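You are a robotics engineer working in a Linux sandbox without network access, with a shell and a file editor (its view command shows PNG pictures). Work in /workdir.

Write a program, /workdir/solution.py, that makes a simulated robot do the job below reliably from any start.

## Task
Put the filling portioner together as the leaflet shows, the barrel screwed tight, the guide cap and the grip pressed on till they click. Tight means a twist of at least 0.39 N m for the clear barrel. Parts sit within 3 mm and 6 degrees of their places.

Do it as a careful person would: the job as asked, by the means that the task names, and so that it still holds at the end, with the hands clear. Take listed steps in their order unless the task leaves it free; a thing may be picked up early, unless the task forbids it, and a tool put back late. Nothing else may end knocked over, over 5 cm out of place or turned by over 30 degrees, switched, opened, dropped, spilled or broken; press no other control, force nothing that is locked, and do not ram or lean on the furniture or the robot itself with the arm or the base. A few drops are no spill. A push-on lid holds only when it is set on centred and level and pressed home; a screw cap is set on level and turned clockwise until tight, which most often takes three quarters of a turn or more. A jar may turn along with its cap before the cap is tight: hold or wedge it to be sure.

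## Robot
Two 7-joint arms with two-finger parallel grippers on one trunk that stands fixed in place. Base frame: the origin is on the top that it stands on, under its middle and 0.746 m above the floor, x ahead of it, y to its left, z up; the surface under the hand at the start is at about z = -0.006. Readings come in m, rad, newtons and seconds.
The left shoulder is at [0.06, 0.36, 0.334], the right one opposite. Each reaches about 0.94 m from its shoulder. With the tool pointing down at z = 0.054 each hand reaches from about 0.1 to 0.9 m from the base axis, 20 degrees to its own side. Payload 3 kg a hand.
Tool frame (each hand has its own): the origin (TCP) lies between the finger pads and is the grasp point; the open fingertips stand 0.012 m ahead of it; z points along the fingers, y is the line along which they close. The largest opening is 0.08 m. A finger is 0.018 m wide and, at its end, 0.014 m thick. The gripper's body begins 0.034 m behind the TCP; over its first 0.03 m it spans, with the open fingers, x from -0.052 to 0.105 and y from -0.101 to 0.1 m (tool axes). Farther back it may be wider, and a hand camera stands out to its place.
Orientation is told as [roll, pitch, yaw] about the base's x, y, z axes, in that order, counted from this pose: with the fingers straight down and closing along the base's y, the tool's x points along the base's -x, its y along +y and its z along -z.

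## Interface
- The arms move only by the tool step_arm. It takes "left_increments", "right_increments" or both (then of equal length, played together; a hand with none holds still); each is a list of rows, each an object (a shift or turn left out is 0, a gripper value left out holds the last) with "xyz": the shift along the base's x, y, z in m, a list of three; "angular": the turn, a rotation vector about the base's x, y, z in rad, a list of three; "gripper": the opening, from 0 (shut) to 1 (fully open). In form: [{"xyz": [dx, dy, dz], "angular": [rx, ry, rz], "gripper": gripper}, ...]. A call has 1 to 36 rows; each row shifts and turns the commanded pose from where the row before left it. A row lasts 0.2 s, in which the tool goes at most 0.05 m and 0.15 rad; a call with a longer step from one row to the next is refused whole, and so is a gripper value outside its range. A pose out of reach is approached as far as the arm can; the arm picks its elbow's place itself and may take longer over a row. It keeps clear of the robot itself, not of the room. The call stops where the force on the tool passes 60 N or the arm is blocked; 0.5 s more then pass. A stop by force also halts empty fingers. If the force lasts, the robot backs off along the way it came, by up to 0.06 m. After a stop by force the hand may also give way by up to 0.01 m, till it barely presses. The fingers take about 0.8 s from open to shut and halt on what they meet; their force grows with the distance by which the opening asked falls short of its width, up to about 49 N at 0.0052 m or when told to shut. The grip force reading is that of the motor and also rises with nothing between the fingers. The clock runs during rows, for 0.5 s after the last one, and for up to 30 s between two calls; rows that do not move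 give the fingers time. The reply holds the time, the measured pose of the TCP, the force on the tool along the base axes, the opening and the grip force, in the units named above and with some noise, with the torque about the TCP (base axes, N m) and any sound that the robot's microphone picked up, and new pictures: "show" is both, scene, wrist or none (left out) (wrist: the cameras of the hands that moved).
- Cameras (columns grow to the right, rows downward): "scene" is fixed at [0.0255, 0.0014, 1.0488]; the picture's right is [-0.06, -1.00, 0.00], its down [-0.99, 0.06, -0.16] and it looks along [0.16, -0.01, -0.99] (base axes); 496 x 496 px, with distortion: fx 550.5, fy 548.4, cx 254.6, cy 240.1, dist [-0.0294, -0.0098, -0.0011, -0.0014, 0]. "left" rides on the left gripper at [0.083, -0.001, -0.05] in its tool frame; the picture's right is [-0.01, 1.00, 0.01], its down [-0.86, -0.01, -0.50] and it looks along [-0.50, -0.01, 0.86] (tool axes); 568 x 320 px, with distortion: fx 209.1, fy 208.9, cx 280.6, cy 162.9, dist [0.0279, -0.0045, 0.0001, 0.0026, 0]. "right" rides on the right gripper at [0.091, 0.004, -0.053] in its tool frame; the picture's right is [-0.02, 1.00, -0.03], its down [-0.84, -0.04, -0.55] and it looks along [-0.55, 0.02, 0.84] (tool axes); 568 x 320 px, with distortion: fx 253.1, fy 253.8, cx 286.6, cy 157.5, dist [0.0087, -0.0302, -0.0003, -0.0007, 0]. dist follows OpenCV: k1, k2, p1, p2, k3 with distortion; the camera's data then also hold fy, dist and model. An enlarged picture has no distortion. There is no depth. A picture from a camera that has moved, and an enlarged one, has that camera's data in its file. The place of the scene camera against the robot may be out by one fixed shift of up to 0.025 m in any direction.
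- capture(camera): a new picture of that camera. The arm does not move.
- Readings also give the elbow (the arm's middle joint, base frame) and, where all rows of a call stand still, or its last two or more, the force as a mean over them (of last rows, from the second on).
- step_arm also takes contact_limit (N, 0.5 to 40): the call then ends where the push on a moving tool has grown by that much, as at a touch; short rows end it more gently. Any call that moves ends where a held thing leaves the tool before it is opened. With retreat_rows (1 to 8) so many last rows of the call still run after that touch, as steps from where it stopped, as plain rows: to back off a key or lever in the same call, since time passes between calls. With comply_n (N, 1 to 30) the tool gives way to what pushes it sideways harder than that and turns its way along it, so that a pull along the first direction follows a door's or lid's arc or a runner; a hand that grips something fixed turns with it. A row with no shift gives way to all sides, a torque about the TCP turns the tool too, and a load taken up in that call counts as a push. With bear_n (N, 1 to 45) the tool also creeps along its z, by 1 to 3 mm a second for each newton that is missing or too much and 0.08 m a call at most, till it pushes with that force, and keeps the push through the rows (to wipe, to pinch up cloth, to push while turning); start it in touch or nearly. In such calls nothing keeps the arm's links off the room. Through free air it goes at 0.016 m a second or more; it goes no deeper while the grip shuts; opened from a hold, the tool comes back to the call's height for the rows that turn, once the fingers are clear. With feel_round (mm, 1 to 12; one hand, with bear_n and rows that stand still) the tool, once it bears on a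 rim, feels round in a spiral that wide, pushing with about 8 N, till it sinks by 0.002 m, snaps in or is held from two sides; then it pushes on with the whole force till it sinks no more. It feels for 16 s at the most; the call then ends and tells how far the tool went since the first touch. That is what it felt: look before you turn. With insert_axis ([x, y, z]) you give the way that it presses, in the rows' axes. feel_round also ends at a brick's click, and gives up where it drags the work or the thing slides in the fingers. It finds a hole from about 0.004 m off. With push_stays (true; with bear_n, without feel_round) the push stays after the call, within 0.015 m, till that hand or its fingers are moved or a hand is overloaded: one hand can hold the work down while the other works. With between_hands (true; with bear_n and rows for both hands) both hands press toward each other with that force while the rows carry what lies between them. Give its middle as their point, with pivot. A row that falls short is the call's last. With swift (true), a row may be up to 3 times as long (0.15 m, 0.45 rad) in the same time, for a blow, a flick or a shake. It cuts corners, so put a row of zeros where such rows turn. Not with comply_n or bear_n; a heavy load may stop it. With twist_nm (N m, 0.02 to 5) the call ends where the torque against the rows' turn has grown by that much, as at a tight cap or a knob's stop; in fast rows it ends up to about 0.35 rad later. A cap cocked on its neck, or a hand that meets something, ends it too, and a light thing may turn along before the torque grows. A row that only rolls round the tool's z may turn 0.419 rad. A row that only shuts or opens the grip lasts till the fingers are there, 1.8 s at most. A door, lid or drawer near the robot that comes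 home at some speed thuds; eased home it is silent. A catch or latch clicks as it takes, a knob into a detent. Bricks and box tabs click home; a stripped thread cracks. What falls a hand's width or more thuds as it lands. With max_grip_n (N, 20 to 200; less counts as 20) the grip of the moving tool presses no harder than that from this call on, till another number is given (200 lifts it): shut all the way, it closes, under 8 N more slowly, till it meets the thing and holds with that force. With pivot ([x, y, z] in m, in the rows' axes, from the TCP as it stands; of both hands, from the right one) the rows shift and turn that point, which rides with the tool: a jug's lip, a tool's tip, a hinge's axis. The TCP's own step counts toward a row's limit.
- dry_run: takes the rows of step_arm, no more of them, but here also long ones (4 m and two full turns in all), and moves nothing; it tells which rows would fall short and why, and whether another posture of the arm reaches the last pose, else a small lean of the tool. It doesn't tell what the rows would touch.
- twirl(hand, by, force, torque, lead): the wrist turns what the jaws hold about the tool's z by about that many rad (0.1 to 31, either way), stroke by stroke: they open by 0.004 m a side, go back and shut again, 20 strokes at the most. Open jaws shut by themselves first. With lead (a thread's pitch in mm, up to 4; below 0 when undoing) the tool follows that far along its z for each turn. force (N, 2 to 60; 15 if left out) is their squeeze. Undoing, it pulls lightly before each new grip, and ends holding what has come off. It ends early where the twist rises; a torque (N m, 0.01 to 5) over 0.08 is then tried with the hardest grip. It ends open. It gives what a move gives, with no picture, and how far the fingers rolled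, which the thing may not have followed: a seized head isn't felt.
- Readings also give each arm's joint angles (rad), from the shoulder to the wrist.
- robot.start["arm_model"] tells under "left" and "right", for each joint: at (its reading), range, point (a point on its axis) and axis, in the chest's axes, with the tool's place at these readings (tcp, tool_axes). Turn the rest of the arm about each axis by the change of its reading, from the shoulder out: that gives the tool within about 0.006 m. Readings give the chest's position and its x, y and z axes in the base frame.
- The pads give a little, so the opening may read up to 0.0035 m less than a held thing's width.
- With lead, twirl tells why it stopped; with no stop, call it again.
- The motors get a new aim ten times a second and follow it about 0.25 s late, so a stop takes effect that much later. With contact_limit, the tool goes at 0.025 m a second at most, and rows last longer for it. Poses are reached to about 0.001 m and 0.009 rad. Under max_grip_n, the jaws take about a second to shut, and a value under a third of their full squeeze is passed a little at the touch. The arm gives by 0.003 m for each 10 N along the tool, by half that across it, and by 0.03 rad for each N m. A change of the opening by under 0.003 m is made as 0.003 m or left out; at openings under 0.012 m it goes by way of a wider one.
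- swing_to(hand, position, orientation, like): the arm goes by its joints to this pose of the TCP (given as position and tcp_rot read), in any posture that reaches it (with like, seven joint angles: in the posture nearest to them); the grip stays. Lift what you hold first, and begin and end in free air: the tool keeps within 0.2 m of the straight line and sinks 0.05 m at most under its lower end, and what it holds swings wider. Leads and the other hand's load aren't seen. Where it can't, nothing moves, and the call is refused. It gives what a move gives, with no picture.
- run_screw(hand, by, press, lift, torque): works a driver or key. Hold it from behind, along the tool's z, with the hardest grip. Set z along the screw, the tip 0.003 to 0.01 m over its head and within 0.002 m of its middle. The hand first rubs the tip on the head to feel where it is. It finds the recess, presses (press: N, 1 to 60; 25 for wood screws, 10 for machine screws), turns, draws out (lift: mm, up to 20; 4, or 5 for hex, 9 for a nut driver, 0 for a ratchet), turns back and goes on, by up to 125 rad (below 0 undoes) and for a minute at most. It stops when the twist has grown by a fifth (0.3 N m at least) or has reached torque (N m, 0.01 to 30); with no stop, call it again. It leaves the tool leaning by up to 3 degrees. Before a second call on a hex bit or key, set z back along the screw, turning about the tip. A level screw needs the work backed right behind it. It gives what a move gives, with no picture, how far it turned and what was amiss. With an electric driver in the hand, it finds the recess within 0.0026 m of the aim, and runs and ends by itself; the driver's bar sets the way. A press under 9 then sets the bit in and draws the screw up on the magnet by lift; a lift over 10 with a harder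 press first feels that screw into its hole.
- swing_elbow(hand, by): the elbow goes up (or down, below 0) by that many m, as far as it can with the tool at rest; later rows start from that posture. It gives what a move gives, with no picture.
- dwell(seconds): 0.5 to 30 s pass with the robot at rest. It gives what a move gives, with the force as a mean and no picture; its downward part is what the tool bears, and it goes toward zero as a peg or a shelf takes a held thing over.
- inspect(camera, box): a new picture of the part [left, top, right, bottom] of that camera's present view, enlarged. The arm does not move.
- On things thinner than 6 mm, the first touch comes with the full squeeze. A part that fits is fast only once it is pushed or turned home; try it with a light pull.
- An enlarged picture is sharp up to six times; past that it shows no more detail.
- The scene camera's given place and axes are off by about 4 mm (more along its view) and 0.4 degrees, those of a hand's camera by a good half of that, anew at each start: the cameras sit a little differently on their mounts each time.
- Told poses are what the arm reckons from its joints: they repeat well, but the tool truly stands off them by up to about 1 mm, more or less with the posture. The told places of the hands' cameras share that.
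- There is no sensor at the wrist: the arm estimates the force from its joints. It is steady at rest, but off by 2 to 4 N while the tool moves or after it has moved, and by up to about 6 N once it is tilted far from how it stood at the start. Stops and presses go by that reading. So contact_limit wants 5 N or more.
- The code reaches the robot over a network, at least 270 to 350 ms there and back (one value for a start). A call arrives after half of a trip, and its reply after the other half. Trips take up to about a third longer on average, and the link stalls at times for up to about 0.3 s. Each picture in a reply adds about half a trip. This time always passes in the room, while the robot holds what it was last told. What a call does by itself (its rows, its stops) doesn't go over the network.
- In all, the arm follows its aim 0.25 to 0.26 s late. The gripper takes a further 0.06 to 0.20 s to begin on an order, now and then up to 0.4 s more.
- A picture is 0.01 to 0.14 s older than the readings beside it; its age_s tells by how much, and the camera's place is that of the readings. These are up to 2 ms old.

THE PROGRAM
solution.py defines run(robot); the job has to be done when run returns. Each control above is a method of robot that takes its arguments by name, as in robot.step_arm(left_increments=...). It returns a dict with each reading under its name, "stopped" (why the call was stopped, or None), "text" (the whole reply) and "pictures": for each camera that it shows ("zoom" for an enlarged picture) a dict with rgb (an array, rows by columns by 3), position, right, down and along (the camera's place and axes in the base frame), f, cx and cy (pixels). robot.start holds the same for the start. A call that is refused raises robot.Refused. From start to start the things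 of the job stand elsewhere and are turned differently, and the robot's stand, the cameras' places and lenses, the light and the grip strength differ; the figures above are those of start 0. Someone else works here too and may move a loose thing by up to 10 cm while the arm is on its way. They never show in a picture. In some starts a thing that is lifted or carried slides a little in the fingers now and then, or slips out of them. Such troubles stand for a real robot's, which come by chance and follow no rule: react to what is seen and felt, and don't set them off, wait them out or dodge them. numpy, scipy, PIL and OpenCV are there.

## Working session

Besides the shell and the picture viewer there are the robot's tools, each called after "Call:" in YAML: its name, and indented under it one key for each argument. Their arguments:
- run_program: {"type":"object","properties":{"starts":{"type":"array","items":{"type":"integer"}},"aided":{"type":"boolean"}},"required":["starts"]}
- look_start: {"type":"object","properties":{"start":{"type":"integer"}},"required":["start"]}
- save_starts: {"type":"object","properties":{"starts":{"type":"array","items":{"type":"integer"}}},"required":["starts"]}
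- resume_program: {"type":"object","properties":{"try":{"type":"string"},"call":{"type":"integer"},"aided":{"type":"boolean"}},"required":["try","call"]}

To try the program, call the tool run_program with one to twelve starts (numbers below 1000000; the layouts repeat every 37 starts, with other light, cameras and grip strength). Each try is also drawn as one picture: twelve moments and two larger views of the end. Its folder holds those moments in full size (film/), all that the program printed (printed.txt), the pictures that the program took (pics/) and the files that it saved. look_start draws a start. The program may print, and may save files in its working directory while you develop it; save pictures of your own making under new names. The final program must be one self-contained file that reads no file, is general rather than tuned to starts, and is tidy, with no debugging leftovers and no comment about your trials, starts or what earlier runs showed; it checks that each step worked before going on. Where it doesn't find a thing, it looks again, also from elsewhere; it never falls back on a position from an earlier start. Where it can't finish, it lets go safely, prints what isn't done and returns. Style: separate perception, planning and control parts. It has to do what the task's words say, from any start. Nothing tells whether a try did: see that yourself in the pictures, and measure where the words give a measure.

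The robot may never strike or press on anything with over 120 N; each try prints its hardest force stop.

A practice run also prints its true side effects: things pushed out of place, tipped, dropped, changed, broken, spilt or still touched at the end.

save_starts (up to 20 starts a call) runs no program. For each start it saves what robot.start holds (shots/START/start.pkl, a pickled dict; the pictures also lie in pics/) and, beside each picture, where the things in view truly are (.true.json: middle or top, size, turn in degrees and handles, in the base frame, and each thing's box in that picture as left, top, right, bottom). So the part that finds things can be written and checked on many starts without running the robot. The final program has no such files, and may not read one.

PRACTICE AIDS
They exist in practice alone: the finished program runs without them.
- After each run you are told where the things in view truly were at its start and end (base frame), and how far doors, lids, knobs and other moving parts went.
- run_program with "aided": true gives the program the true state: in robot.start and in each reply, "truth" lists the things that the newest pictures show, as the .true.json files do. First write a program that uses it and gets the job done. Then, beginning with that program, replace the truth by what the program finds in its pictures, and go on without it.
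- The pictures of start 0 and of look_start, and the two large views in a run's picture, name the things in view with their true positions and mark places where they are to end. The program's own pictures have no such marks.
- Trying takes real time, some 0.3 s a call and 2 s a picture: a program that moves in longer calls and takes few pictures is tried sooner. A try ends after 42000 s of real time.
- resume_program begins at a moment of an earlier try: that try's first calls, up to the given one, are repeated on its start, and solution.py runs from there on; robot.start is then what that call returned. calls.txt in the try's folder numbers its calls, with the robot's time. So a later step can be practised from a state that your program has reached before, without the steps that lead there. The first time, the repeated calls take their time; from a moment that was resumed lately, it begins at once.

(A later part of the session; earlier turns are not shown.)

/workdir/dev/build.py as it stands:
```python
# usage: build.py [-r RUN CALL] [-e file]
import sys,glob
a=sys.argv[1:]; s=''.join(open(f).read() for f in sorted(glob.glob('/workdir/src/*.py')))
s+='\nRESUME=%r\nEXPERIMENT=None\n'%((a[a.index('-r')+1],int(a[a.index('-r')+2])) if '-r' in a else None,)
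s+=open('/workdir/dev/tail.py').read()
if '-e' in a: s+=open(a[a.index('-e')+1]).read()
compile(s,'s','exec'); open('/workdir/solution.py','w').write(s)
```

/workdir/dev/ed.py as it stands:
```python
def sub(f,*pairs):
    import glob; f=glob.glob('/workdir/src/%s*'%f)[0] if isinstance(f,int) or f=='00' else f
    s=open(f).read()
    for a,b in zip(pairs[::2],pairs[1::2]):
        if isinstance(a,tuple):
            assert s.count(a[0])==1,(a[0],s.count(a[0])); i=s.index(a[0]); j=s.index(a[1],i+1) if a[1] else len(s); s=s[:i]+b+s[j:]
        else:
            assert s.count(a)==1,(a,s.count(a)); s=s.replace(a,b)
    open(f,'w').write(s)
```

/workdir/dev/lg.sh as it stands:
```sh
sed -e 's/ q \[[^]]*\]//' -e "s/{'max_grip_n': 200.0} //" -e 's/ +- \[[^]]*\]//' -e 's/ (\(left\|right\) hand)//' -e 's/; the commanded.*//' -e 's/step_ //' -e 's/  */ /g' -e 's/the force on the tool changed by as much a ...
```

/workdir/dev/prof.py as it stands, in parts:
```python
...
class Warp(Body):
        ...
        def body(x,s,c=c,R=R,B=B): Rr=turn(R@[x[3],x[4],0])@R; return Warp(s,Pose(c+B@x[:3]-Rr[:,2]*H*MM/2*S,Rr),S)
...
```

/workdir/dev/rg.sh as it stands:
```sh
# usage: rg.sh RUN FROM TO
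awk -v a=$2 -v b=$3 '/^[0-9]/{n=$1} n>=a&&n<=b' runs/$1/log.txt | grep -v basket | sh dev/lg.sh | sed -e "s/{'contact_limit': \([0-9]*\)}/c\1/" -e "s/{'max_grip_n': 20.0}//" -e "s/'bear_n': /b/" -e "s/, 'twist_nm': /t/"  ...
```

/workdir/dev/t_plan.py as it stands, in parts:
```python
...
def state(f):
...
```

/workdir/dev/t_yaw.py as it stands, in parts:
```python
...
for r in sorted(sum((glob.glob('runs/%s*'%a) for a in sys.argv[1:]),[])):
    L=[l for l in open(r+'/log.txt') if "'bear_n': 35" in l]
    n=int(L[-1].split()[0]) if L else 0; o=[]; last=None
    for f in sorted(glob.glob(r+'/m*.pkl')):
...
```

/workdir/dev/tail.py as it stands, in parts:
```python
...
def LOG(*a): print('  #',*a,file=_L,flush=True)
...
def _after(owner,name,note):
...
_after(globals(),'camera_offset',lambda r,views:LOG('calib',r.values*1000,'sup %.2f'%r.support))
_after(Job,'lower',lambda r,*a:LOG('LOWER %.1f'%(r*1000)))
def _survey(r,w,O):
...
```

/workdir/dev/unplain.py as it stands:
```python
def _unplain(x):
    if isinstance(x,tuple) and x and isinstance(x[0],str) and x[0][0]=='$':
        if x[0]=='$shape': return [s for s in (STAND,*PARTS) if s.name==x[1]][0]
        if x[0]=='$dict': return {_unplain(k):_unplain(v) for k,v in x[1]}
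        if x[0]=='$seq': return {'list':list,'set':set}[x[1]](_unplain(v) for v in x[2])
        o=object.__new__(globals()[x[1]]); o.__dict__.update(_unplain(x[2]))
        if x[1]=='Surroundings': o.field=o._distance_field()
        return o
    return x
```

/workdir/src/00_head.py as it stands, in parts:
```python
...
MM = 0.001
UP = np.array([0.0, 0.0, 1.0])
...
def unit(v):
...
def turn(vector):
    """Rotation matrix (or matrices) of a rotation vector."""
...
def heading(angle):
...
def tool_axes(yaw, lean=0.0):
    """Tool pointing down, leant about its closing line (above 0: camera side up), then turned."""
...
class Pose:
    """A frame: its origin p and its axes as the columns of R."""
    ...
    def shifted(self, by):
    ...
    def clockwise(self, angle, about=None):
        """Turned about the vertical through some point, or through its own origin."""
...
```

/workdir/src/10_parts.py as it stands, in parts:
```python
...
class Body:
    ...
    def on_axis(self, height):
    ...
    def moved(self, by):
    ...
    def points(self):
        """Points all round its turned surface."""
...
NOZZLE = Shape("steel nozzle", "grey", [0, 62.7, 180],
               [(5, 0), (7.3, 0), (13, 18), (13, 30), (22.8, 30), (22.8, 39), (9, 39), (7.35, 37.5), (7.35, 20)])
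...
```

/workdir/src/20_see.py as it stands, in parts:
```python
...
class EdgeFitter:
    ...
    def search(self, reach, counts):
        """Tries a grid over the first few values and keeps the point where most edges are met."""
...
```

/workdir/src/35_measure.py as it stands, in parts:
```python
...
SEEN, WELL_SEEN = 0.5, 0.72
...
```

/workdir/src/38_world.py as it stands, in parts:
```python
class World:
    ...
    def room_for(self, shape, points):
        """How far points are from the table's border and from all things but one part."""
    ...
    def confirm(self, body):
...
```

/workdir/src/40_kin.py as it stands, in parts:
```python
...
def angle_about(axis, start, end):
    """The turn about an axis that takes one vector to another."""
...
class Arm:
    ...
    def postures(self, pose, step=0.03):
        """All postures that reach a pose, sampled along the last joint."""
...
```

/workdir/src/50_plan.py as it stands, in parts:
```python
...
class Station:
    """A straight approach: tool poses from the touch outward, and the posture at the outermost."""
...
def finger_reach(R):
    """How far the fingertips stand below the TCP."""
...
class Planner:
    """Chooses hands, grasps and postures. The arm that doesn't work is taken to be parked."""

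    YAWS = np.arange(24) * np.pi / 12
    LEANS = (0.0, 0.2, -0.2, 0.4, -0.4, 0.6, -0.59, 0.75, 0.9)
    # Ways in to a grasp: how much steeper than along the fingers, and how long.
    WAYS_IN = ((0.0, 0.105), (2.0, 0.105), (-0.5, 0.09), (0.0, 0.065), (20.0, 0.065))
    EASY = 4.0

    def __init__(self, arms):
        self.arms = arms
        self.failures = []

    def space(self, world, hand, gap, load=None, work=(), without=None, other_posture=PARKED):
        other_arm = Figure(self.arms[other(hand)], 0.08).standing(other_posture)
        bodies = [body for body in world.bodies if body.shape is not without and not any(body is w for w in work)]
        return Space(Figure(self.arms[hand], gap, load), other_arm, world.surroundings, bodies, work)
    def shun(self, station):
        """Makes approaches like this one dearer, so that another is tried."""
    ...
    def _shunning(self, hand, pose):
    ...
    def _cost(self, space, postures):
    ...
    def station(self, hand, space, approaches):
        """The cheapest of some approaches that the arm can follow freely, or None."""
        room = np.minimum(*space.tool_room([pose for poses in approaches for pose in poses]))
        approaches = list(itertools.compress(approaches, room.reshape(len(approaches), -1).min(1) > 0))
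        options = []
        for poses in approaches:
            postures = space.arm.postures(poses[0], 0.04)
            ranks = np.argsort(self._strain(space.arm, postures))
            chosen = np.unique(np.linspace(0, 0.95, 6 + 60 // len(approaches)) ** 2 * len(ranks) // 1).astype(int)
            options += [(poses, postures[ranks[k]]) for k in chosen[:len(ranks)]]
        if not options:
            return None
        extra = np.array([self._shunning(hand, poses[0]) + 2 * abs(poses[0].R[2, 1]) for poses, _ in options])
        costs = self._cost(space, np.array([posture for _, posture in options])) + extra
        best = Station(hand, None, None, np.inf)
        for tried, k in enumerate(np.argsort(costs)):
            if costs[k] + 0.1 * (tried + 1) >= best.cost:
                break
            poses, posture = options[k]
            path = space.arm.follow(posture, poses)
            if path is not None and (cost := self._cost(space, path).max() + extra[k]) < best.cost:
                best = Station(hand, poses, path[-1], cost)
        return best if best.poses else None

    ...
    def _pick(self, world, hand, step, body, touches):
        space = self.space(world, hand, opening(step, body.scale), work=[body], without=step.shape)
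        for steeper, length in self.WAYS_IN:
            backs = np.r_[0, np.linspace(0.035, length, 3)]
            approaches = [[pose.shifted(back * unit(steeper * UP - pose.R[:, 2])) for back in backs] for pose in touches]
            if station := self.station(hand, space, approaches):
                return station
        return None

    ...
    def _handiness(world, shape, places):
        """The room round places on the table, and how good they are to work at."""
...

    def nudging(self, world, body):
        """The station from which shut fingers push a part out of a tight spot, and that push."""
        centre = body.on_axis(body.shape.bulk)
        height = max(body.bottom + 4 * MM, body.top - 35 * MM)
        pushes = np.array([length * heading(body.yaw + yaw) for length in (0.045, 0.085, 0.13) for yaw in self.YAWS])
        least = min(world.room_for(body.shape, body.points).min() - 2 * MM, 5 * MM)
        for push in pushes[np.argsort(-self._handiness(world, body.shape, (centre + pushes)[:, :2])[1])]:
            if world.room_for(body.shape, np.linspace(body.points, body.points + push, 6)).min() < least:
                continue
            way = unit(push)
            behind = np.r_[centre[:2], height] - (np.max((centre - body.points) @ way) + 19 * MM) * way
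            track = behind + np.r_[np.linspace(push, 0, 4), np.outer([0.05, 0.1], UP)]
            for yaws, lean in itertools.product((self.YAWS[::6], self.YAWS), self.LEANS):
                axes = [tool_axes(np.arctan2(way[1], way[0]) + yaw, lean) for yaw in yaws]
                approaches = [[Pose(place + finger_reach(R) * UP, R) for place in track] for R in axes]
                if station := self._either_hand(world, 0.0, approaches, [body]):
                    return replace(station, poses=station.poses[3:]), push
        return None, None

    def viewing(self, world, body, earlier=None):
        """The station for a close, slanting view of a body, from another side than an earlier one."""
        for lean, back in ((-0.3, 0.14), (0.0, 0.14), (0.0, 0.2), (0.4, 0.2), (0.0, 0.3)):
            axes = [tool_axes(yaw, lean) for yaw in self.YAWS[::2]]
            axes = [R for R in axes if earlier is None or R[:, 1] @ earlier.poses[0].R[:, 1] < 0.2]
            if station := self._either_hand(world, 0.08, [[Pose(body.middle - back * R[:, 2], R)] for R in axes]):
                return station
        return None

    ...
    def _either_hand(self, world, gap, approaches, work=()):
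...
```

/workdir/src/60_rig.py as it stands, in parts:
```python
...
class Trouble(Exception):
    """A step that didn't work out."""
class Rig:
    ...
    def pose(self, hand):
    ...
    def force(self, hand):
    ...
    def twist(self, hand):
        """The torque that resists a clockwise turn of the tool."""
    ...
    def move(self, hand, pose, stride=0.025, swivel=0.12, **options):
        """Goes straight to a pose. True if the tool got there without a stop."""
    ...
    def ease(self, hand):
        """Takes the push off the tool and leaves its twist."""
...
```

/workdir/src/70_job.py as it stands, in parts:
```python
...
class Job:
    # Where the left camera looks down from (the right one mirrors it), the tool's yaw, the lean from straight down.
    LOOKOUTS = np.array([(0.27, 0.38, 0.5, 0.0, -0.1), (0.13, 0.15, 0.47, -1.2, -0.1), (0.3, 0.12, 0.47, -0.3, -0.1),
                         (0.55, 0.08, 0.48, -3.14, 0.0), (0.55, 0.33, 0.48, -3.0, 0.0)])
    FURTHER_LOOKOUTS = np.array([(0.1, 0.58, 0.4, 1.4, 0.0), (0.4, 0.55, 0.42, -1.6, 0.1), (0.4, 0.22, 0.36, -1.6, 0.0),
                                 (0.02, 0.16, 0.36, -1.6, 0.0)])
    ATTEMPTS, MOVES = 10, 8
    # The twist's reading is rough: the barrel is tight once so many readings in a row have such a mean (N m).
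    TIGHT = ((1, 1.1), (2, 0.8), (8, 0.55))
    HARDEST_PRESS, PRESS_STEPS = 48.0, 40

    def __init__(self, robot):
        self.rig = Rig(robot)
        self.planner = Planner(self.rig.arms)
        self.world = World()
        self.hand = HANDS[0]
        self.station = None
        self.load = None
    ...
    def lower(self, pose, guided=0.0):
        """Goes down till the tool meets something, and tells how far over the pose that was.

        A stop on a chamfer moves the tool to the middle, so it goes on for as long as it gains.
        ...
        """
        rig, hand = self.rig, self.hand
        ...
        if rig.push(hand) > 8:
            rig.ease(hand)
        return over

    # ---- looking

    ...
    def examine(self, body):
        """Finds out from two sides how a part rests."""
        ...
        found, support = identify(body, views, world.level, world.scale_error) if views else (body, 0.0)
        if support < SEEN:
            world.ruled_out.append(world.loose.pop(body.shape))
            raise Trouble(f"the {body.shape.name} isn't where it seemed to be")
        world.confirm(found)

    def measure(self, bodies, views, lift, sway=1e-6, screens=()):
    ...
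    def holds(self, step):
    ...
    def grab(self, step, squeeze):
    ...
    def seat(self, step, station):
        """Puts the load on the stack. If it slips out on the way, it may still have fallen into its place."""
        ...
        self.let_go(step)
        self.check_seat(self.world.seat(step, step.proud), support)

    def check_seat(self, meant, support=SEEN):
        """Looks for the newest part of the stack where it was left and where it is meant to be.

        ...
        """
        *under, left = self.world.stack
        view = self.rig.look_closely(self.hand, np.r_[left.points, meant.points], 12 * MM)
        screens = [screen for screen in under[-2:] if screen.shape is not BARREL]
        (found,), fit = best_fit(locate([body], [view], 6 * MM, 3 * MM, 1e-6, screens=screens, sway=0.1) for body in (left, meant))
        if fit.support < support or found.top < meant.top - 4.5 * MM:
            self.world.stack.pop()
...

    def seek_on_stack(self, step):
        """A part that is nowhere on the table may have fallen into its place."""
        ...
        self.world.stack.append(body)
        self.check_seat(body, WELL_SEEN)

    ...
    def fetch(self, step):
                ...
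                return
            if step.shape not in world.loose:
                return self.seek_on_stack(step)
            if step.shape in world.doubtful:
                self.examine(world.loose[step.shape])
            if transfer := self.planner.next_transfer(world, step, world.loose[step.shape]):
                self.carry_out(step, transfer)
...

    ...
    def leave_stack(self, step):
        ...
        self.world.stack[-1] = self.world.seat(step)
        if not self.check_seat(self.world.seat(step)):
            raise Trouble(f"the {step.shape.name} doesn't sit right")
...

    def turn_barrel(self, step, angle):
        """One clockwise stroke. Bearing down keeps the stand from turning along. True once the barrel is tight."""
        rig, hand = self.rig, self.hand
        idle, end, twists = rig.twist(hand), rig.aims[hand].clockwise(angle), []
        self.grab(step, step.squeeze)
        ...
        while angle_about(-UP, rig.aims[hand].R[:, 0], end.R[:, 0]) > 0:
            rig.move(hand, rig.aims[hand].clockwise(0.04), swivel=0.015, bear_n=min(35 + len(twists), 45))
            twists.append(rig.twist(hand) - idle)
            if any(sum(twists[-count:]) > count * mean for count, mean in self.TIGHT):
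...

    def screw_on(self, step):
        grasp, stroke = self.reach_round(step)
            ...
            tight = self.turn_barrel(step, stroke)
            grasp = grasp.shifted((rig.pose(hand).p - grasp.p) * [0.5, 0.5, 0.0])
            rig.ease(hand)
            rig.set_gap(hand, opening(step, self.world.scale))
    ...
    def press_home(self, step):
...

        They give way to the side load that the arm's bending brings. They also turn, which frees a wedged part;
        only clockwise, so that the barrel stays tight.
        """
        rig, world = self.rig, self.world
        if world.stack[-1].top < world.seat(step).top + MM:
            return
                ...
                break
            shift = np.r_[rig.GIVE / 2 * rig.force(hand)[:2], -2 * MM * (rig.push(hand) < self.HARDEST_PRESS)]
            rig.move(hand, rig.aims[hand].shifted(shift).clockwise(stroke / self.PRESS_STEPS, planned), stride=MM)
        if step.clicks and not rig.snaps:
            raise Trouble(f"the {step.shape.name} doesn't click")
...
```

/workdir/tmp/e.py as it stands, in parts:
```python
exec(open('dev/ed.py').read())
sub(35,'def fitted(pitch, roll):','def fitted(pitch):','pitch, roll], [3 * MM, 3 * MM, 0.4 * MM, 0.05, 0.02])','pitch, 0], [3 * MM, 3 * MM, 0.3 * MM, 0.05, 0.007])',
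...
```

```bash
cd /workdir && export OMP_NUM_THREADS=1 && python3 - <<'E'
exec(open('dev/ed.py').read())
sub(50,('    def nudging(self, world, body):','    def viewing'),'''    def _pushing(self, world, body, push):
        """The station behind a part from which shut fingers can make some push, best with a flat side."""
        centre, way = body.on_axis(body.shape.bulk), unit(push)
        height = max(body.bottom + 4 * MM, body.top - 35 * MM)
        behind = np.r_[centre[:2], height] - (np.max((centre - body.points) @ way) + 19 * MM) * way
        track = behind + np.r_[np.linspace(push, 0, 4), np.outer([0.05, 0.1], UP)]
        for yaws, lean in itertools.product((self.YAWS[::6], self.YAWS), self.LEANS):
            axes = [tool_axes(np.arctan2(way[1], way[0]) + yaw, lean) for yaw in yaws]
            approaches = [[Pose(place + finger_reach(R) * UP, R) for place in track] for R in axes]
            if station := self._either_hand(world, 0.0, approaches, [body]):
                return replace(station, poses=station.poses[3:])
        return None

    def nudging(self, world, body):
        """The station and the push that get a part out of a tight spot."""
        pushes = np.array([length * heading(body.yaw + yaw) for length in (0.045, 0.085, 0.13) for yaw in self.YAWS])
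        prices = -100 * self._handiness(world, body.shape, (body.middle + pushes)[:, :2])[1]
        least = min(world.room_for(body.shape, body.points).min() - 2 * MM, 5 * MM)
        best, limit = (None, None), np.inf
        for price, push in zip(np.sort(prices), pushes[np.argsort(prices)]):
            if price < limit and world.room_for(body.shape, np.linspace(body.points, body.points + push, 9)).min() > least:
                station = self._pushing(world, body, push)
                if station and price + station.cost < limit:
                    best, limit = (station, push), price + station.cost
        return best

''',
'''        for steeper, length in self.WAYS_IN:
''','''        touches = [pose for pose in touches if self._shunning(hand, pose) < self.HOPELESS]
        for steeper, length in self.WAYS_IN if touches else ():
''','    EASY = 4.0\n','    EASY, HOPELESS = 4.0, 5.0\n')
sub(70,'''        if support < SEEN:
            world.ruled_out.append(world.loose.pop(body.shape))
            raise Trouble(f"the {body.shape.name} isn't where it seemed to be")
        world.confirm(found)
''','''        if support < SEEN:
            world.ruled_out.append(world.loose.pop(body.shape))
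        else:
            world.confirm(found)
''',
'''            if step.shape not in world.loose:
                return self.seek_on_stack(step)
            if step.shape in world.doubtful:
                self.examine(world.loose[step.shape])
''','''            if step.shape in world.doubtful and step.shape in world.loose:
                self.examine(world.loose[step.shape])
            if step.shape not in world.loose:
                return self.seek_on_stack(step)
''',
'def check_seat(self, meant, support=SEEN):','def check_seat(self, meant, support=SEEN, reach=6 * MM):',
'np.r_[left.points, meant.points], 12 * MM)','np.r_[left.points, meant.points], reach + 6 * MM)',
'[view], 6 * MM, 3 * MM, 1e-6','[view], reach, 3 * MM, 1e-6',
'self.check_seat(body, WELL_SEEN)','self.check_seat(body, WELL_SEEN, 12 * MM)',
'    TIGHT = ((1, 1.1), (2, 0.8), (8, 0.55))','    TIGHT = ((1, 1.1), (2, 0.85), (6, 0.65), (14, 0.5))',
'idle, end, twists = rig.twist(hand), rig.aims','end, twists = rig.aims','bear_n=min(35 + len(twists), 45))','bear_n=45)','rig.twist(hand) - idle','rig.twist(hand)',
'''            grasp = grasp.shifted((rig.pose(hand).p - grasp.p) * [0.5, 0.5, 0.0])
''','''            drift = Pose((rig.pose(hand).p - grasp.p) * [1, 1, 0], np.eye(3))
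            grasp, self.world.stack = drift @ grasp, [body.moved(drift) for body in self.world.stack]
''')
E
python3 dev/build.py; python3 - <<'E'
exec(open('dev/diag.py').read())
w,P=state('runs/038_start29/state88.pkl'); b=w.loose[NOZZLE]
for k in range(3):
    t=time.time(); st,push=P.nudging(w,b); print(st.hand,st.poses[0].p,st.cost,lean(st),push,time.time()-t); P.shun(st)
E
```

```text
left [0.197 0.424 0.015] 3.1683647369975185 0.7500000000000001 [ 0.015 -0.084  0.   ] 11.103998899459839
left [0.197 0.424 0.015] 3.1683647369975185 0.7500000000000001 [ 0.015 -0.084  0.   ] 11.453234672546387
left [0.197 0.424 0.015] 3.1683647369975185 0.7500000000000001 [ 0.015 -0.084  0.   ] 10.822786569595337
```

```bash
cd /workdir && export OMP_NUM_THREADS=1 && python3 - <<'E'
exec(open('dev/ed.py').read())
sub(50,'''            options += [(poses, postures[ranks[k]]) for k in chosen[:len(ranks)]]
''','''            price = max(self._shunning(hand, pose) for pose in poses) + 2 * abs(poses[0].R[2, 1])
            options += [(poses, postures[ranks[k]], price) for k in chosen[:len(ranks)]]
''',
('        extra = np.array([self._shunning','        best = Station(hand, None'),'''        _, postures, prices = zip(*options)
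        costs = self._cost(space, np.array(postures)) + prices
''','            poses, posture = options[k]','            poses, posture, price = options[k]','.max() + extra[k])','.max() + price)')
sub(70,'''            drift = Pose((rig.pose(hand).p - grasp.p) * [1, 1, 0], np.eye(3))
            grasp, self.world.stack = drift @ grasp, [body.moved(drift) for body in self.world.stack]
            rig.ease(hand)
''','''            rig.ease(hand)
            drift = Pose((rig.pose(hand).p - grasp.p) * [1, 1, 0], np.eye(3))
            grasp, self.world.stack = drift @ grasp, [body.moved(drift) for body in self.world.stack]
''')
E
python3 dev/build.py
```

```text
(no output)
```

Call:
run_program:
  starts: [28,29]
  aided: true

```text
start 28: the program ran to its end; ended at 719 s after 373 calls; force stops 0; side effects: none; picture: runs/039_start28/film.png
truly, at the start (base frame, m): portioner stand middle [0.377, 0.249, 0.03], turned 147.0 degrees; steel nozzle middle [0.298, 0.433, 0.009], turned -61.0 degrees; red valve middle [0.24, 0.336, 0.0], turned -73.0 degrees; white seal ring middle [0.538, 0.581, -0.004], turned 24.0 degrees; piston middle [0.16, -0.043, 0.041], turned -135.0 degrees; brass portion sleeve middle [0.415, -0.057, 0.0], turned -32.0 degrees; clear barrel middle [0.395, 0.46, 0.017], turned -41.0 degrees; black guide cap middle [0.383, 0.1, -0.001], turned -67.0 degrees; red piston grip middle [0.15, 0.183, 0.006], turned -83.0 degrees; portioner leaflet middle [0.591, 0.276, 0.129], turned -83.0 degrees; drying block middle [0.236, 0.476, 0.007], turned -98.0 degrees
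truly, at the end (base frame, m): portioner stand middle [0.382, 0.267, 0.03], turned 125.0 degrees; steel nozzle middle [0.39, 0.272, 0.06], turned -82.0 degrees; red valve middle [0.389, 0.272, 0.078], turned -153.0 degrees; piston middle [0.39, 0.272, 0.14], turned -168.0 degrees; blue piston ring middle [0.389, 0.272, 0.104], turned -122.0 degrees; brass portion sleeve middle [0.39, 0.273, 0.169], turned -17.0 degrees; clear barrel middle [0.389, 0.272, 0.107], turned -146.0 degrees; black guide cap middle [0.389, 0.272, 0.154], turned -97.0 degrees; red piston grip middle [0.39, 0.272, 0.194], turned -159.0 degrees; portioner leaflet middle [0.591, 0.276, 0.129], turned -83.0 degrees; drying block middle [0.236, 0.476, 0.007], turned -98.0 degrees

start 29: the program ran to its end; ended at 916 s after 463 calls; force stops 2, the hardest at 87 N; side effects: none; picture: runs/039_start29/film.png
truly, at the start (base frame, m): portioner stand middle [0.201, 0.093, 0.037], turned -84.0 degrees; steel nozzle middle [0.221, 0.321, 0.014], turned -179.0 degrees; red valve middle [0.242, -0.098, 0.002], turned -116.0 degrees; white seal ring middle [0.401, -0.098, -0.002], turned -123.0 degrees; piston middle [0.357, -0.174, 0.05], turned -40.0 degrees; blue piston ring middle [0.545, -0.247, -0.002], turned -147.0 degrees; brass portion sleeve middle [0.419, 0.011, 0.002], turned -161.0 degrees; clear barrel middle [0.325, 0.231, 0.023], turned 88.0 degrees; black guide cap middle [0.357, -0.276, 0.001], turned 152.0 degrees; red piston grip middle [0.54, -0.118, 0.01], turned 156.0 degrees; portioner leaflet middle [0.613, 0.177, 0.12], turned -92.0 degrees; drying block middle [0.385, 0.287, 0.011], turned -70.0 degrees; small bamboo basket middle [0.317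, -0.494, 0.019], turned -65.0 degrees; small bamboo basket middle [0.567, -0.585, 0.019], turned -63.0 degrees
truly, at the end (base frame, m): portioner stand middle [0.201, 0.094, 0.037], turned -84.0 degrees; red valve middle [0.191, 0.093, 0.091], turned -116.0 degrees; white seal ring middle [0.191, 0.093, 0.097], turned 102.0 degrees; brass portion sleeve middle [0.191, 0.092, 0.196], turned -71.0 degrees; clear barrel middle [0.191, 0.093, 0.124], turned 165.0 degrees; black guide cap middle [0.191, 0.093, 0.178], turned -172.0 degrees; red piston grip middle [0.191, 0.093, 0.224], turned -112.0 degrees; drying block middle [0.385, 0.287, 0.011], turned -70.0 degrees
T 112 the right hand was held up
T 227 the clear barrel isn't seen on the portioner
```

```bash
cd /workdir && grep -B2 -i "stopped.*force\|overload" runs/039_start29/log.txt | sh dev/lg.sh | cut -c1-230; sh dev/rg.sh 039_start29 222 227 140; sh dev/rg.sh 039_start29 112 112 200|head -1; python3 dev/t_yaw.py 039 | cut -c1-150; grep "MOVED.*barrel\|PLAN.*barrel" runs/039_start29/log.txt
```

```text
 # measure stack stand [-0.07 -0.33 -0.82 4.91] tilt 0 sup 0.65 scale 1.0495 bottom -5.1 ERR 
64 r 138.3 [190. 93.9 131.3] [ 0. -0.21 -2.1 ] F [0.1, -0.5, -1.4] T 0.09 gap 46.2 44.0 
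65 r 142.6 {'contact_limit': 8} [190.1 94.1 95.8] [ 0. -0.21 -2.1 ] F [0.3, 0.0, -0.8] T 0.08 gap 46.2 43.7 stopped in row 16: touch
--
 # measure stack steel nozzle [ 0.05 -0. 0.02 -1.45] tilt 0 sup 0.78 scale 1.0458 bottom 51.7 ERR [-0.54 -0.68 1.05] 0
83 r 171.1 [189.4 92.2 119.9] [0.01 0.2 1.31] F [-2.0, 0.8, -1.8] T 0.13 gap 20.6 16.8 
84 r 173.8 {'contact_limit': 8} [189.4 92.5 105.3] [0. 0.2 1.31] F [-3.0, -4.1, 16.9] T -0.09 gap 20.6 16.7 stopped in row 8: touch
--
 # measure stack red valve [-0.16 -0.36 0.81 -5.38] tilt 0 sup 0.67 scale 1.0446 bottom 82.9 ERR [-0.55 -0.49 1.27] 0
103 r 205.8 [190.2 92.5 116.4] [0.01 0.01 1.31] F [-1.4, 0.8, -1.5] T 0.13 gap 44.8 21.4 
104 r 208.1 {'contact_limit': 8} [190.1 92.4 104.9] [0.01 0.01 1.31] F [-1.0, -0.1, -1.7] T -0.01 gap 44.8 19.9 stopped in row 7: touch
--
110 swing r 219.7 dq 0.01 [304.7 303.5 109.7] [0. 0. 0.26] F [-0.7, 0.4, -2.5] T 0.01 gap 62.8 0.1 
111 r 221.4 [304.7 303.5 109.8] [0. 0. 0.26] F [-0.8, 0.4, -2.4] T 0.01 gap 0.0 33.8 
112 r 226.2 {'contact_limit': 10} [304.2 304.3 24.1] [0. 0. 0.26] F [-1.3, 1.5, -0.6] T 0.02 gap 0.0 34.4 stopped in row 20: touch
--
 # measure held clear barrel [-1.19 -0.1 -0.01 6.57] tilt 0 sup 0.88 scale 1.0551 bottom 67.0 ERR [-0.68 0.94 0. ] 0
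195 r 418.4 [ 452.3 -199.8 93. ] [ 0. -0.74 -2.88] F [-0.5, 0.1, -5.4] T 0.02 gap 51.6 44.3 
196 r 420.8 {'contact_limit': 8} [ 452.1 -199.8 82.2] [ 0. -0.74 -2.88] F [-1.8, -0.5, -5.7] T 0.08 gap 51.6 43.9 stopped in row 7: touch
--
 # measure stack white seal ring [-0.13 -0.28 1.34 0.92] tilt 0 sup 0.77 scale 1.0593 bottom 94.4 ERR [-1.52 -1.63 2.38] 0
223 r 473.8 [189.1 91.6 193.9] [-0. -0. 1.02] F [-1.3, 1.0, -2.8] T -0.07 gap 52.2 44.2 
224 r 477.4 {'contact_limit': 8} [189.8 92.3 165.4] [0. 0. 1.02] F [0.2, 1.7, -3.7] T -0.01 gap 52.2 44.1 stopped in row 13: touch
--
306 r 669.8 {'bear_n': 45} [191.7 93.5 158.3] [ 0. 0.01 -2.68] F [-3.5, -9.2, 33.9] T 0.05 gap 51.8 41.6 
307 r 671.3 {'bear_n': 45} [192.4 93.6 152.2] [ 0. 0.01 -2.73] F [0.5, -10.5, 33.1] T -0.19 gap 51.4 40.6 
308 r 673.0 {'bear_n': 45} [192.8 93.7 150.2] [ 0. 0. -2.74] F [-2.6, -0.8, -0.6] T 0.07 gap 51.4 40.2 stopped in row 3: the force on the tool passed its limit at 66 N (the readings are from after the stop); the commande
--
310 r 675.9 {'bear_n': 45} [193.3 94.2 147.5] [ 0. 0.01 -2.8 ] F [-4.6, -17.0, 38.1] T 0.67 gap 51.4 40.3 
311 r 677.4 {'bear_n': 45} [193.6 94. 143.9] [ 0. 0.01 -2.84] F [-4.2, -19.1, 41.3] T 0.68 gap 51.6 40.6 
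312 r 678.7 {'bear_n': 45} [193.7 94.1 143.2] [ 0. 0.01 -2.85] F [-3.0, -0.5, 1.0] T 0.09 gap 51.6 41.1 stopped in row 3: the force on the tool passed its limit at 87 N (the readings are from after the stop); the commande
--
 # measure stack clear barrel [ 0.07 0.04 0.38 -2.57] tilt 0 sup 0.78 scale 1.0541 bottom 72.7 ERR [-0.73 -1.46 1.39] 0
334 r 709.0 [190.3 91.7 280.5] [0. 0.01 1.57] F [-0.7, 0.8, -2.7] T 0.21 gap 10.4 43.7 
335 r 716.7 {'contact_limit': 8} [190.1 91.6 205.4] [0. 0.01 1.57] F [-1.0, -0.4, -0.8] T -0.09 gap 10.4 44.1 stopped in row 33: touch
--
 # measure stack piston [-0.08 0.05 -0.2 0.34] tilt 0 sup 0.85 scale 1.0572 bottom 106.9 ERR [-0.18 0.33 0.46] 0
353 r 742.9 [192.4 91.7 235.9] [ 0.01 -0.02 2.62] F [-1.5, 0.7, -2.5] T 0.01 gap 40.2 20.5 
354 r 747.8 {'contact_limit': 8} [191.7 91.9 189.6] [ 0.01 -0.02 2.62] F [-1.3, 1.0, -1.4] T 0.07 gap 40.2 20.6 stopped in row 20: touch
--
 # measure stack piston [-0.18 -0.01 0.49 -1.75] tilt 0 sup 0.85 scale 1.0550 bottom 107.6 ERR [-1.19 -0.17 1.06] 0
384 r 794.1 [189. 91.4 242.6] [0. 0.2 1.04] F [-0.1, 0.8, -1.3] T 0.1 gap 58.8 44.2 
385 r 799.9 {'contact_limit': 8} [189.5 91.8 187.8] [0. 0.2 1.04] F [-0.6, 1.1, -1.8] T 0.09 gap 58.8 44.1 stopped in row 24: touch
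--
 # measure stack black guide cap [-0.04 0.13 -0.17 -0.21] tilt 0 sup 0.86 scale 1.0550 bottom 171.5 ERR [-0.07 0.11 0.92] 0
395 r 813.8 [190.9 91.8 235.8] [ 0. -0.01 2.62] F [-2.2, 0.8, -2.4] T 0.0 gap 17.4 0.1 
396 r 818.1 {'contact_limit': 8} [190.6 92.2 199.5] [ 0. -0. 2.62] F [-0.3, 0.7, -0.2] T 0.13 gap 17.4 0.0 stopped in row 17: touch
--
 # measure stack black guide cap [ 0.13 -0.08 0.43 -2.74] tilt 0 sup 0.86 scale 1.0531 bottom 170.1 ERR [-0.29 -1.02 0.5 ] 0
420 r 851.0 [191.1 91.1 241.4] [-0. -0.01 2.09] F [-1.0, 1.1, -2.1] T 0.01 gap 22.0 43.9 
421 r 855.7 {'contact_limit': 8} [191.6 91.6 202. ] [-0. -0.01 2.09] F [-2.5, 0.0, -1.0] T -0.04 gap 22.0 43.9 stopped in row 18: touch
--
 # measure stack brass portion sleeve [-0.15 0.02 -0.32 1.08] tilt 0 sup 0.87 scale 1.0569 bottom 186.5 ERR [-0.32 0.54 0.03] 0
439 r 880.7 [191.5 92.1 250.7] [-0. -0.01 2.62] F [-2.6, 1.7, -0.5] T 0.06 gap 39.0 44.5 
440 r 883.3 {'contact_limit': 8} [191.7 92.4 234.6] [-0. -0.01 2.62] F [-0.6, 1.3, -1.5] T -0.12 gap 39.0 44.3 stopped in row 9: touch
--
 # measure stack red piston grip [ 0.3 -0.18 1.07 -5.52] tilt 0 sup 0.90 scale 1.0507 bottom 210.1 ERR [0.39 0.08 1.93] 0
450 r 895.0 [192. 92.3 291.1] [ 0. -0. 2.62] F [-1.3, -0.1, -0.7] T -0.01 gap 0.0 30.6 
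451 r 899.4 {'contact_limit': 8} [191.6 92.7 254.3] [0. 0. 2.62] F [-1.1, 1.3, 1.3] T 0.1 gap 0.0 30.1 stopped in row 17: touch
223 r 473.8 [189.1 91.6 193.9] [-0. -0. 1.02] F [-1.3,1.0,-2.8] T -0.07 gap 52.2 44.2 
224 r 477.4 c8 [189.8 92.3 165.4] [0. 0. 1.02] F [0.2,1.7,-3.7] T -0.01 gap 52.2 44.1 stopped in row 13: touch
 # LOWER -2.7
225 r 478.6 [189.6 91.2 166.1] [ 0. -0.01 1.02] F [-0.4,1.7,-0.9] T 0.03 gap 68.2 0.1 
226 r 480.2 [189.1 89.6 259.7] [-0.01 -0.01 1.02] F [-1.2,0.8,-1.5] T -0.03 gap 68.2 0.1 
 # measure seat clear barrel [ 0.95 0.45 -4.81 -0. ] tilt 0 sup 0.84 scale 1.0593 bottom 77.7 ERR [-0.57 -0.18 -1.14] 0
 # TROUBLE 227 the clear barrel isn't seen on the portioner ['fetch','carry_out','seat','check_seat']
112 r 226.2 c10 [304.2 304.3 24.1] [0. 0. 0.26] F [-1.3,1.5,-0.6] T 0.02 gap 0.0 34.4 stopped in row 20: touch
039_start28 57:172 147:162 215:89 | T
039_start29 60:172 219:141 319:249 | T
  # MOVED clear barrel [0.325, 0.229, 0.023] [0.331, 0.195, 0.023] 94
  # MOVED clear barrel [0.331, 0.195, 0.023] [0.336, 0.195, 0.022] 94
  # PLAN clear barrel tilt 94 right lean 0.00 -> -0.00 to tilt 94 cost 8.0
  # PLAN clear barrel tilt 94 right lean 0.90 -> -0.74 to tilt 0 cost 3.1
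  # PLAN clear barrel tilt 0 right lean 0.00 -> 0.00 seated cost 0.4
```

```bash
cd /workdir && export OMP_NUM_THREADS=1 && python3 - <<'E'
exec(open('dev/ed.py').read())
sub(50,'body.top - 35 * MM)','body.points[:, 2].max() - 35 * MM)')
sub(70,('    def turn_barrel(self, step, angle):','    def screw_on'),'''    def bear_down(self, angle, about=None):
        """One small step of a press with a clockwise turn. It gives way to the side load that the arm's bending brings."""
        rig, hand = self.rig, self.hand
        depth = np.clip(rig.GIVE * (self.HARDEST_PRESS - rig.push(hand)), 0, 2.5 * MM)
        aim = rig.aims[hand].shifted(np.r_[rig.GIVE / 2 * rig.force(hand)[:2], -depth])
        rig.move(hand, aim.clockwise(angle, about), stride=MM, swivel=0.015)

    def turn_barrel(self, step, angle):
        """One clockwise stroke. Bearing down keeps the stand from turning along. True once the barrel is tight."""
        rig, hand = self.rig, self.hand
        end, twists = rig.aims[hand].clockwise(angle), []
        self.grab(step, step.squeeze)
        rig.move(hand, rig.aims[hand].clockwise(0.03), swivel=0.01, bear_n=22)
        if rig.move(hand, rig.aims[hand].clockwise(angle - 0.03), swivel=0.07, bear_n=22, twist_nm=0.4):
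            return False
        for _ in range(2 * self.PRESS_STEPS):
            if angle_about(-UP, rig.aims[hand].R[:, 0], end.R[:, 0]) < 0 or not self.holds(step):
                break
            if rig.push(hand) < 0.8 * self.HARDEST_PRESS:
                self.bear_down(0.0)
                continue
            self.bear_down(0.04)
            twists.append(rig.twist(hand))
            if any(sum(twists[-count:]) > count * mean for count, mean in self.TIGHT):
                return True
        return False

''',
('        They give way to the side load','        rig, world = self.rig, self.world\n        if world.stack[-1].top'),'''        They also turn, which frees a wedged part; only clockwise, so that the barrel stays tight.
        """
''',
('            shift = np.r_[rig.GIVE','        if step.clicks and not rig.snaps'),'''            self.bear_down(stroke / self.PRESS_STEPS, planned)
''','HARDEST_PRESS, PRESS_STEPS = 48.0, 40','HARDEST_PRESS, PRESS_STEPS = 50.0, 40',
'def check_seat(self, meant, support','def check_seat(self, step, above=0.0, support',
'''        *under, left = self.world.stack
''','''        *under, left = self.world.stack
        meant = self.world.seat(step, above)
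''','found.top < meant.top - 4.5 * MM:','found.top < meant.top - above - 4.5 * MM:',
'self.check_seat(self.world.seat(step, step.proud), support)','self.check_seat(step, step.proud, support)',
'self.check_seat(body, WELL_SEEN, 12 * MM)','self.check_seat(step, step.proud, WELL_SEEN, 12 * MM)',
'self.check_seat(self.world.seat(step)):','self.check_seat(step):')
sub('dev/tail.py',"_after(Job,'lower'","_after(Rig,'twist',lambda r,*a:LOG('TWIST',_N[0],r))\n_after(Job,'lower'")
sub('dev/t_yaw.py','''"'bear_n': 35" in l''','"TWIST" in l','L[-1].split()[0]','L[-1].split()[2]',"re.search(r' T (\\S+)',l).group(1)","l.split()[3]")
E
python3 dev/build.py
```

```text
(no output)
```

Call:
run_program:
  starts: [28,29,98,106,74,75]
  aided: true

```text
start 28: the program ran to its end; ended at 1046 s after 524 calls; force stops 0; side effects: none; picture: runs/040_start28/film.png
truly, at the start (base frame, m): portioner stand middle [0.377, 0.249, 0.03], turned 147.0 degrees; steel nozzle middle [0.298, 0.433, 0.009], turned -61.0 degrees; red valve middle [0.24, 0.336, 0.0], turned -73.0 degrees; white seal ring middle [0.538, 0.581, -0.004], turned 24.0 degrees; piston middle [0.16, -0.043, 0.041], turned -135.0 degrees; brass portion sleeve middle [0.415, -0.057, 0.0], turned -32.0 degrees; clear barrel middle [0.395, 0.46, 0.017], turned -41.0 degrees; black guide cap middle [0.383, 0.1, -0.001], turned -67.0 degrees; red piston grip middle [0.15, 0.183, 0.006], turned -83.0 degrees; portioner leaflet middle [0.591, 0.276, 0.129], turned -83.0 degrees; drying block middle [0.236, 0.476, 0.007], turned -98.0 degrees
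truly, at the end (base frame, m): portioner stand middle [0.381, 0.26, 0.03], turned 132.0 degrees; red valve middle [0.387, 0.266, 0.078], turned -148.0 degrees; white seal ring middle [0.387, 0.266, 0.082], turned 48.0 degrees; piston middle [0.388, 0.266, 0.14], turned 17.0 degrees; blue piston ring middle [0.388, 0.267, 0.102], turned -119.0 degrees; brass portion sleeve middle [0.388, 0.266, 0.169], turned -17.0 degrees; clear barrel middle [0.388, 0.266, 0.107], turned -158.0 degrees; black guide cap middle [0.388, 0.266, 0.154], turned -80.0 degrees; red piston grip middle [0.388, 0.266, 0.194], turned -158.0 degrees; portioner leaflet middle [0.591, 0.276, 0.129], turned -83.0 degrees; drying block middle [0.236, 0.476, 0.007], turned -98.0 degrees
T 95 the left hand was held up
T 293 the right hand was held up

start 29: the program ran to its end; ended at 732 s after 381 calls; force stops 1, the hardest at 60 N; side effects: none; picture: runs/040_start29/film.png
truly, at the start (base frame, m): portioner stand middle [0.201, 0.093, 0.037], turned -84.0 degrees; steel nozzle middle [0.221, 0.321, 0.014], turned -179.0 degrees; red valve middle [0.242, -0.098, 0.002], turned -116.0 degrees; white seal ring middle [0.401, -0.098, -0.002], turned -123.0 degrees; piston middle [0.357, -0.174, 0.05], turned -40.0 degrees; blue piston ring middle [0.545, -0.247, -0.002], turned -147.0 degrees; brass portion sleeve middle [0.419, 0.011, 0.002], turned -161.0 degrees; clear barrel middle [0.325, 0.231, 0.023], turned 88.0 degrees; black guide cap middle [0.357, -0.276, 0.001], turned 152.0 degrees; red piston grip middle [0.54, -0.118, 0.01], turned 156.0 degrees; portioner leaflet middle [0.613, 0.177, 0.12], turned -92.0 degrees; drying block middle [0.385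, 0.287, 0.011], turned -70.0 degrees; small bamboo basket middle [0.317, -0.494, 0.019], turned -65.0 degrees; small bamboo basket middle [0.567, -0.585, 0.019], turned -63.0 degrees
truly, at the end (base frame, m): portioner stand middle [0.202, 0.092, 0.037], turned -86.0 degrees; steel nozzle middle [0.192, 0.091, 0.071], turned -75.0 degrees; brass portion sleeve middle [0.192, 0.091, 0.196], turned -71.0 degrees; clear barrel middle [0.192, 0.091, 0.124], turned 121.0 degrees; black guide cap middle [0.192, 0.091, 0.178], turned -170.0 degrees; red piston grip middle [0.192, 0.091, 0.224], turned -141.0 degrees; drying block middle [0.385, 0.287, 0.011], turned -70.0 degrees

start 98: the program ran to its end; ended at 1085 s after 572 calls; force stops 0; side effects: none; picture: runs/040_start98/film.png
truly, at the start (base frame, m): portioner stand middle [0.39, 0.216, 0.039], turned 119.0 degrees; red valve middle [0.349, 0.477, 0.007], turned 177.0 degrees; white seal ring middle [0.448, 0.603, 0.003], turned -180.0 degrees; piston middle [0.38, 0.364, 0.05], turned -58.0 degrees; blue piston ring middle [0.001, -0.082, 0.003], turned 144.0 degrees; brass portion sleeve middle [0.207, 0.232, 0.007], turned -106.0 degrees; clear barrel middle [0.284, 0.652, 0.026], turned -168.0 degrees; black guide cap middle [0.274, -0.02, 0.006], turned 90.0 degrees; red piston grip middle [0.33, 0.084, 0.014], turned 91.0 degrees; portioner leaflet middle [0.6, 0.25, 0.141], turned -92.0 degrees; drying block middle [0.27, 0.474, 0.015], turned -92.0 degrees
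truly, at the end (base frame, m): portioner stand middle [0.39, 0.216, 0.039], turned 120.0 degrees; piston middle [0.399, 0.221, 0.153], turned -60.0 degrees; blue piston ring middle [0.399, 0.22, 0.113], turned -152.0 degrees; brass portion sleeve middle [0.399, 0.22, 0.183], turned -166.0 degrees; clear barrel middle [0.398, 0.22, 0.118], turned -118.0 degrees; black guide cap middle [0.398, 0.22, 0.167], turned 84.0 degrees; red piston grip middle [0.399, 0.221, 0.209], turned 102.0 degrees; portioner leaflet middle [0.6, 0.25, 0.141], turned -92.0 degrees; drying block middle [0.27, 0.474, 0.015], turned -92.0 degrees
T 317 the right arm stopped on its way
T 396 the left arm can't go on its way

start 106: the program ran to its end; ended at 1011 s after 475 calls; force stops 0; side effects: none; picture: runs/040_start106/film.png
truly, at the start (base frame, m): portioner stand middle [0.183, 0.007, 0.034], turned -96.0 degrees; steel nozzle middle [0.317, 0.032, 0.011], turned 173.0 degrees; red valve middle [0.413, 0.137, 0.0], turned 121.0 degrees; white seal ring middle [0.174, 0.359, -0.004], turned -81.0 degrees; piston middle [0.156, -0.207, 0.045], turned 167.0 degrees; blue piston ring middle [0.072, -0.24, -0.005], turned -73.0 degrees; brass portion sleeve middle [0.367, 0.067, 0.0], turned -67.0 degrees; clear barrel middle [0.148, 0.195, 0.019], turned 125.0 degrees; black guide cap middle [0.309, -0.266, -0.001], turned -110.0 degrees; red piston grip middle [0.224, -0.267, 0.007], turned -159.0 degrees; portioner leaflet middle [0.59, 0.005, 0.119], turned -91.0 degrees; drying block middle [0.29, 0.2, 0.008], turned -103.0 degrees; small bamboo basket middle [0.435, -0.618, 0.015], turned -94.0 degrees; small bamboo basket middle [0.203, -0.544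, 0.015], turned -43.0 degrees
truly, at the end (base frame, m): portioner stand middle [0.184, 0.006, 0.034], turned -97.0 degrees; steel nozzle middle [0.174, 0.008, 0.066], turned -157.0 degrees; red valve middle [0.174, 0.007, 0.086], turned 91.0 degrees; white seal ring middle [0.154, 0.359, -0.004], turned -89.0 degrees; blue piston ring middle [0.173, 0.008, 0.112], turned -91.0 degrees; brass portion sleeve middle [0.173, 0.007, 0.186], turned 53.0 degrees; clear barrel middle [0.173, 0.008, 0.117], turned -108.0 degrees; black guide cap middle [0.173, 0.008, 0.168], turned -155.0 degrees; red piston grip middle [0.173, 0.007, 0.213], turned 90.0 degrees; drying block middle [0.29, 0.2, 0.008], turned -103.0 degrees
T 93 the fingers missed the white seal ring
T 136 the white seal ring isn't seen on the portioner

start 74: the program ran to its end; ended at 788 s after 406 calls; force stops 2, the hardest at 75 N; side effects: none; picture: runs/040_start74/film.png
truly, at the start (base frame, m): portioner stand middle [0.351, -0.046, 0.034], turned -12.0 degrees; steel nozzle middle [0.237, -0.358, 0.013], turned -72.0 degrees; red valve middle [0.226, 0.075, 0.003], turned 90.0 degrees; white seal ring middle [0.433, 0.275, -0.001], turned -25.0 degrees; piston middle [0.12, 0.012, 0.045], turned -110.0 degrees; blue piston ring middle [0.12, -0.162, -0.002], turned -35.0 degrees; brass portion sleeve middle [0.18, -0.273, 0.003], turned 68.0 degrees; clear barrel middle [0.159, 0.137, 0.021], turned -98.0 degrees; black guide cap middle [0.302, -0.206, 0.002], turned -129.0 degrees; red piston grip middle [0.341, 0.344, 0.009], turned -40.0 degrees; portioner leaflet middle [0.583, 0.05, 0.13], turned -92.0 degrees; drying block middle [0.33, 0.179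, 0.061], turned 59.0 degrees
truly, at the end (base frame, m): portioner stand middle [0.351, -0.048, 0.034], turned -13.0 degrees; white seal ring middle [0.349, -0.059, 0.087], turned -87.0 degrees; piston middle [0.349, -0.058, 0.146], turned 67.0 degrees; blue piston ring middle [0.349, -0.058, 0.107], turned 50.0 degrees; brass portion sleeve middle [0.349, -0.058, 0.175], turned 129.0 degrees; clear barrel middle [0.349, -0.057, 0.111], turned 171.0 degrees; black guide cap middle [0.349, -0.057, 0.159], turned -159.0 degrees; red piston grip middle [0.349, -0.058, 0.2], turned -51.0 degrees; portioner leaflet middle [0.583, 0.05, 0.13], turned -92.0 degrees; drying block middle [0.33, 0.179, 0.061], turned 59.0 degrees

start 75: the program ran to its end; ended at 1025 s after 510 calls; force stops 0; side effects: none; picture: runs/040_start75/film.png
truly, at the start (base frame, m): portioner stand middle [0.294, 0.098, 0.04], turned -83.0 degrees; steel nozzle middle [0.362, -0.207, 0.018], turned -153.0 degrees; white seal ring middle [0.263, 0.494, 0.004], turned -118.0 degrees; piston middle [0.441, 0.112, 0.051], turned 45.0 degrees; blue piston ring middle [0.198, -0.038, 0.004], turned -23.0 degrees; brass portion sleeve middle [0.318, -0.066, 0.008], turned -134.0 degrees; clear barrel middle [0.406, 0.244, 0.026], turned -32.0 degrees; black guide cap middle [0.464, -0.207, 0.007], turned -24.0 degrees; red piston grip middle [0.283, 0.428, 0.015], turned 138.0 degrees; portioner leaflet middle [0.592, 0.097, 0.127], turned -85.0 degrees; small bamboo basket middle [0.499, -0.581, 0.025], turned -94.0 degrees
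truly, at the end (base frame, m): portioner stand middle [0.295, 0.098, 0.04], turned -84.0 degrees; white seal ring middle [0.286, 0.096, 0.093], turned 105.0 degrees; piston middle [0.285, 0.097, 0.153], turned 42.0 degrees; blue piston ring middle [0.285, 0.097, 0.114], turned 9.0 degrees; brass portion sleeve middle [0.285, 0.098, 0.183], turned -176.0 degrees; clear barrel middle [0.285, 0.097, 0.118], turned 50.0 degrees; black guide cap middle [0.285, 0.097, 0.167], turned -54.0 degrees; red piston grip middle [0.285, 0.097, 0.209], turned 56.0 degrees; drying block middle [0.184, 0.278, 0.016], turned -86.0 degrees; portioner leaflet middle [0.592, 0.097, 0.127], turned -85.0 degrees
T 49 the steel nozzle isn't seen where it should be
T 125 the steel nozzle isn't seen on the portioner
```

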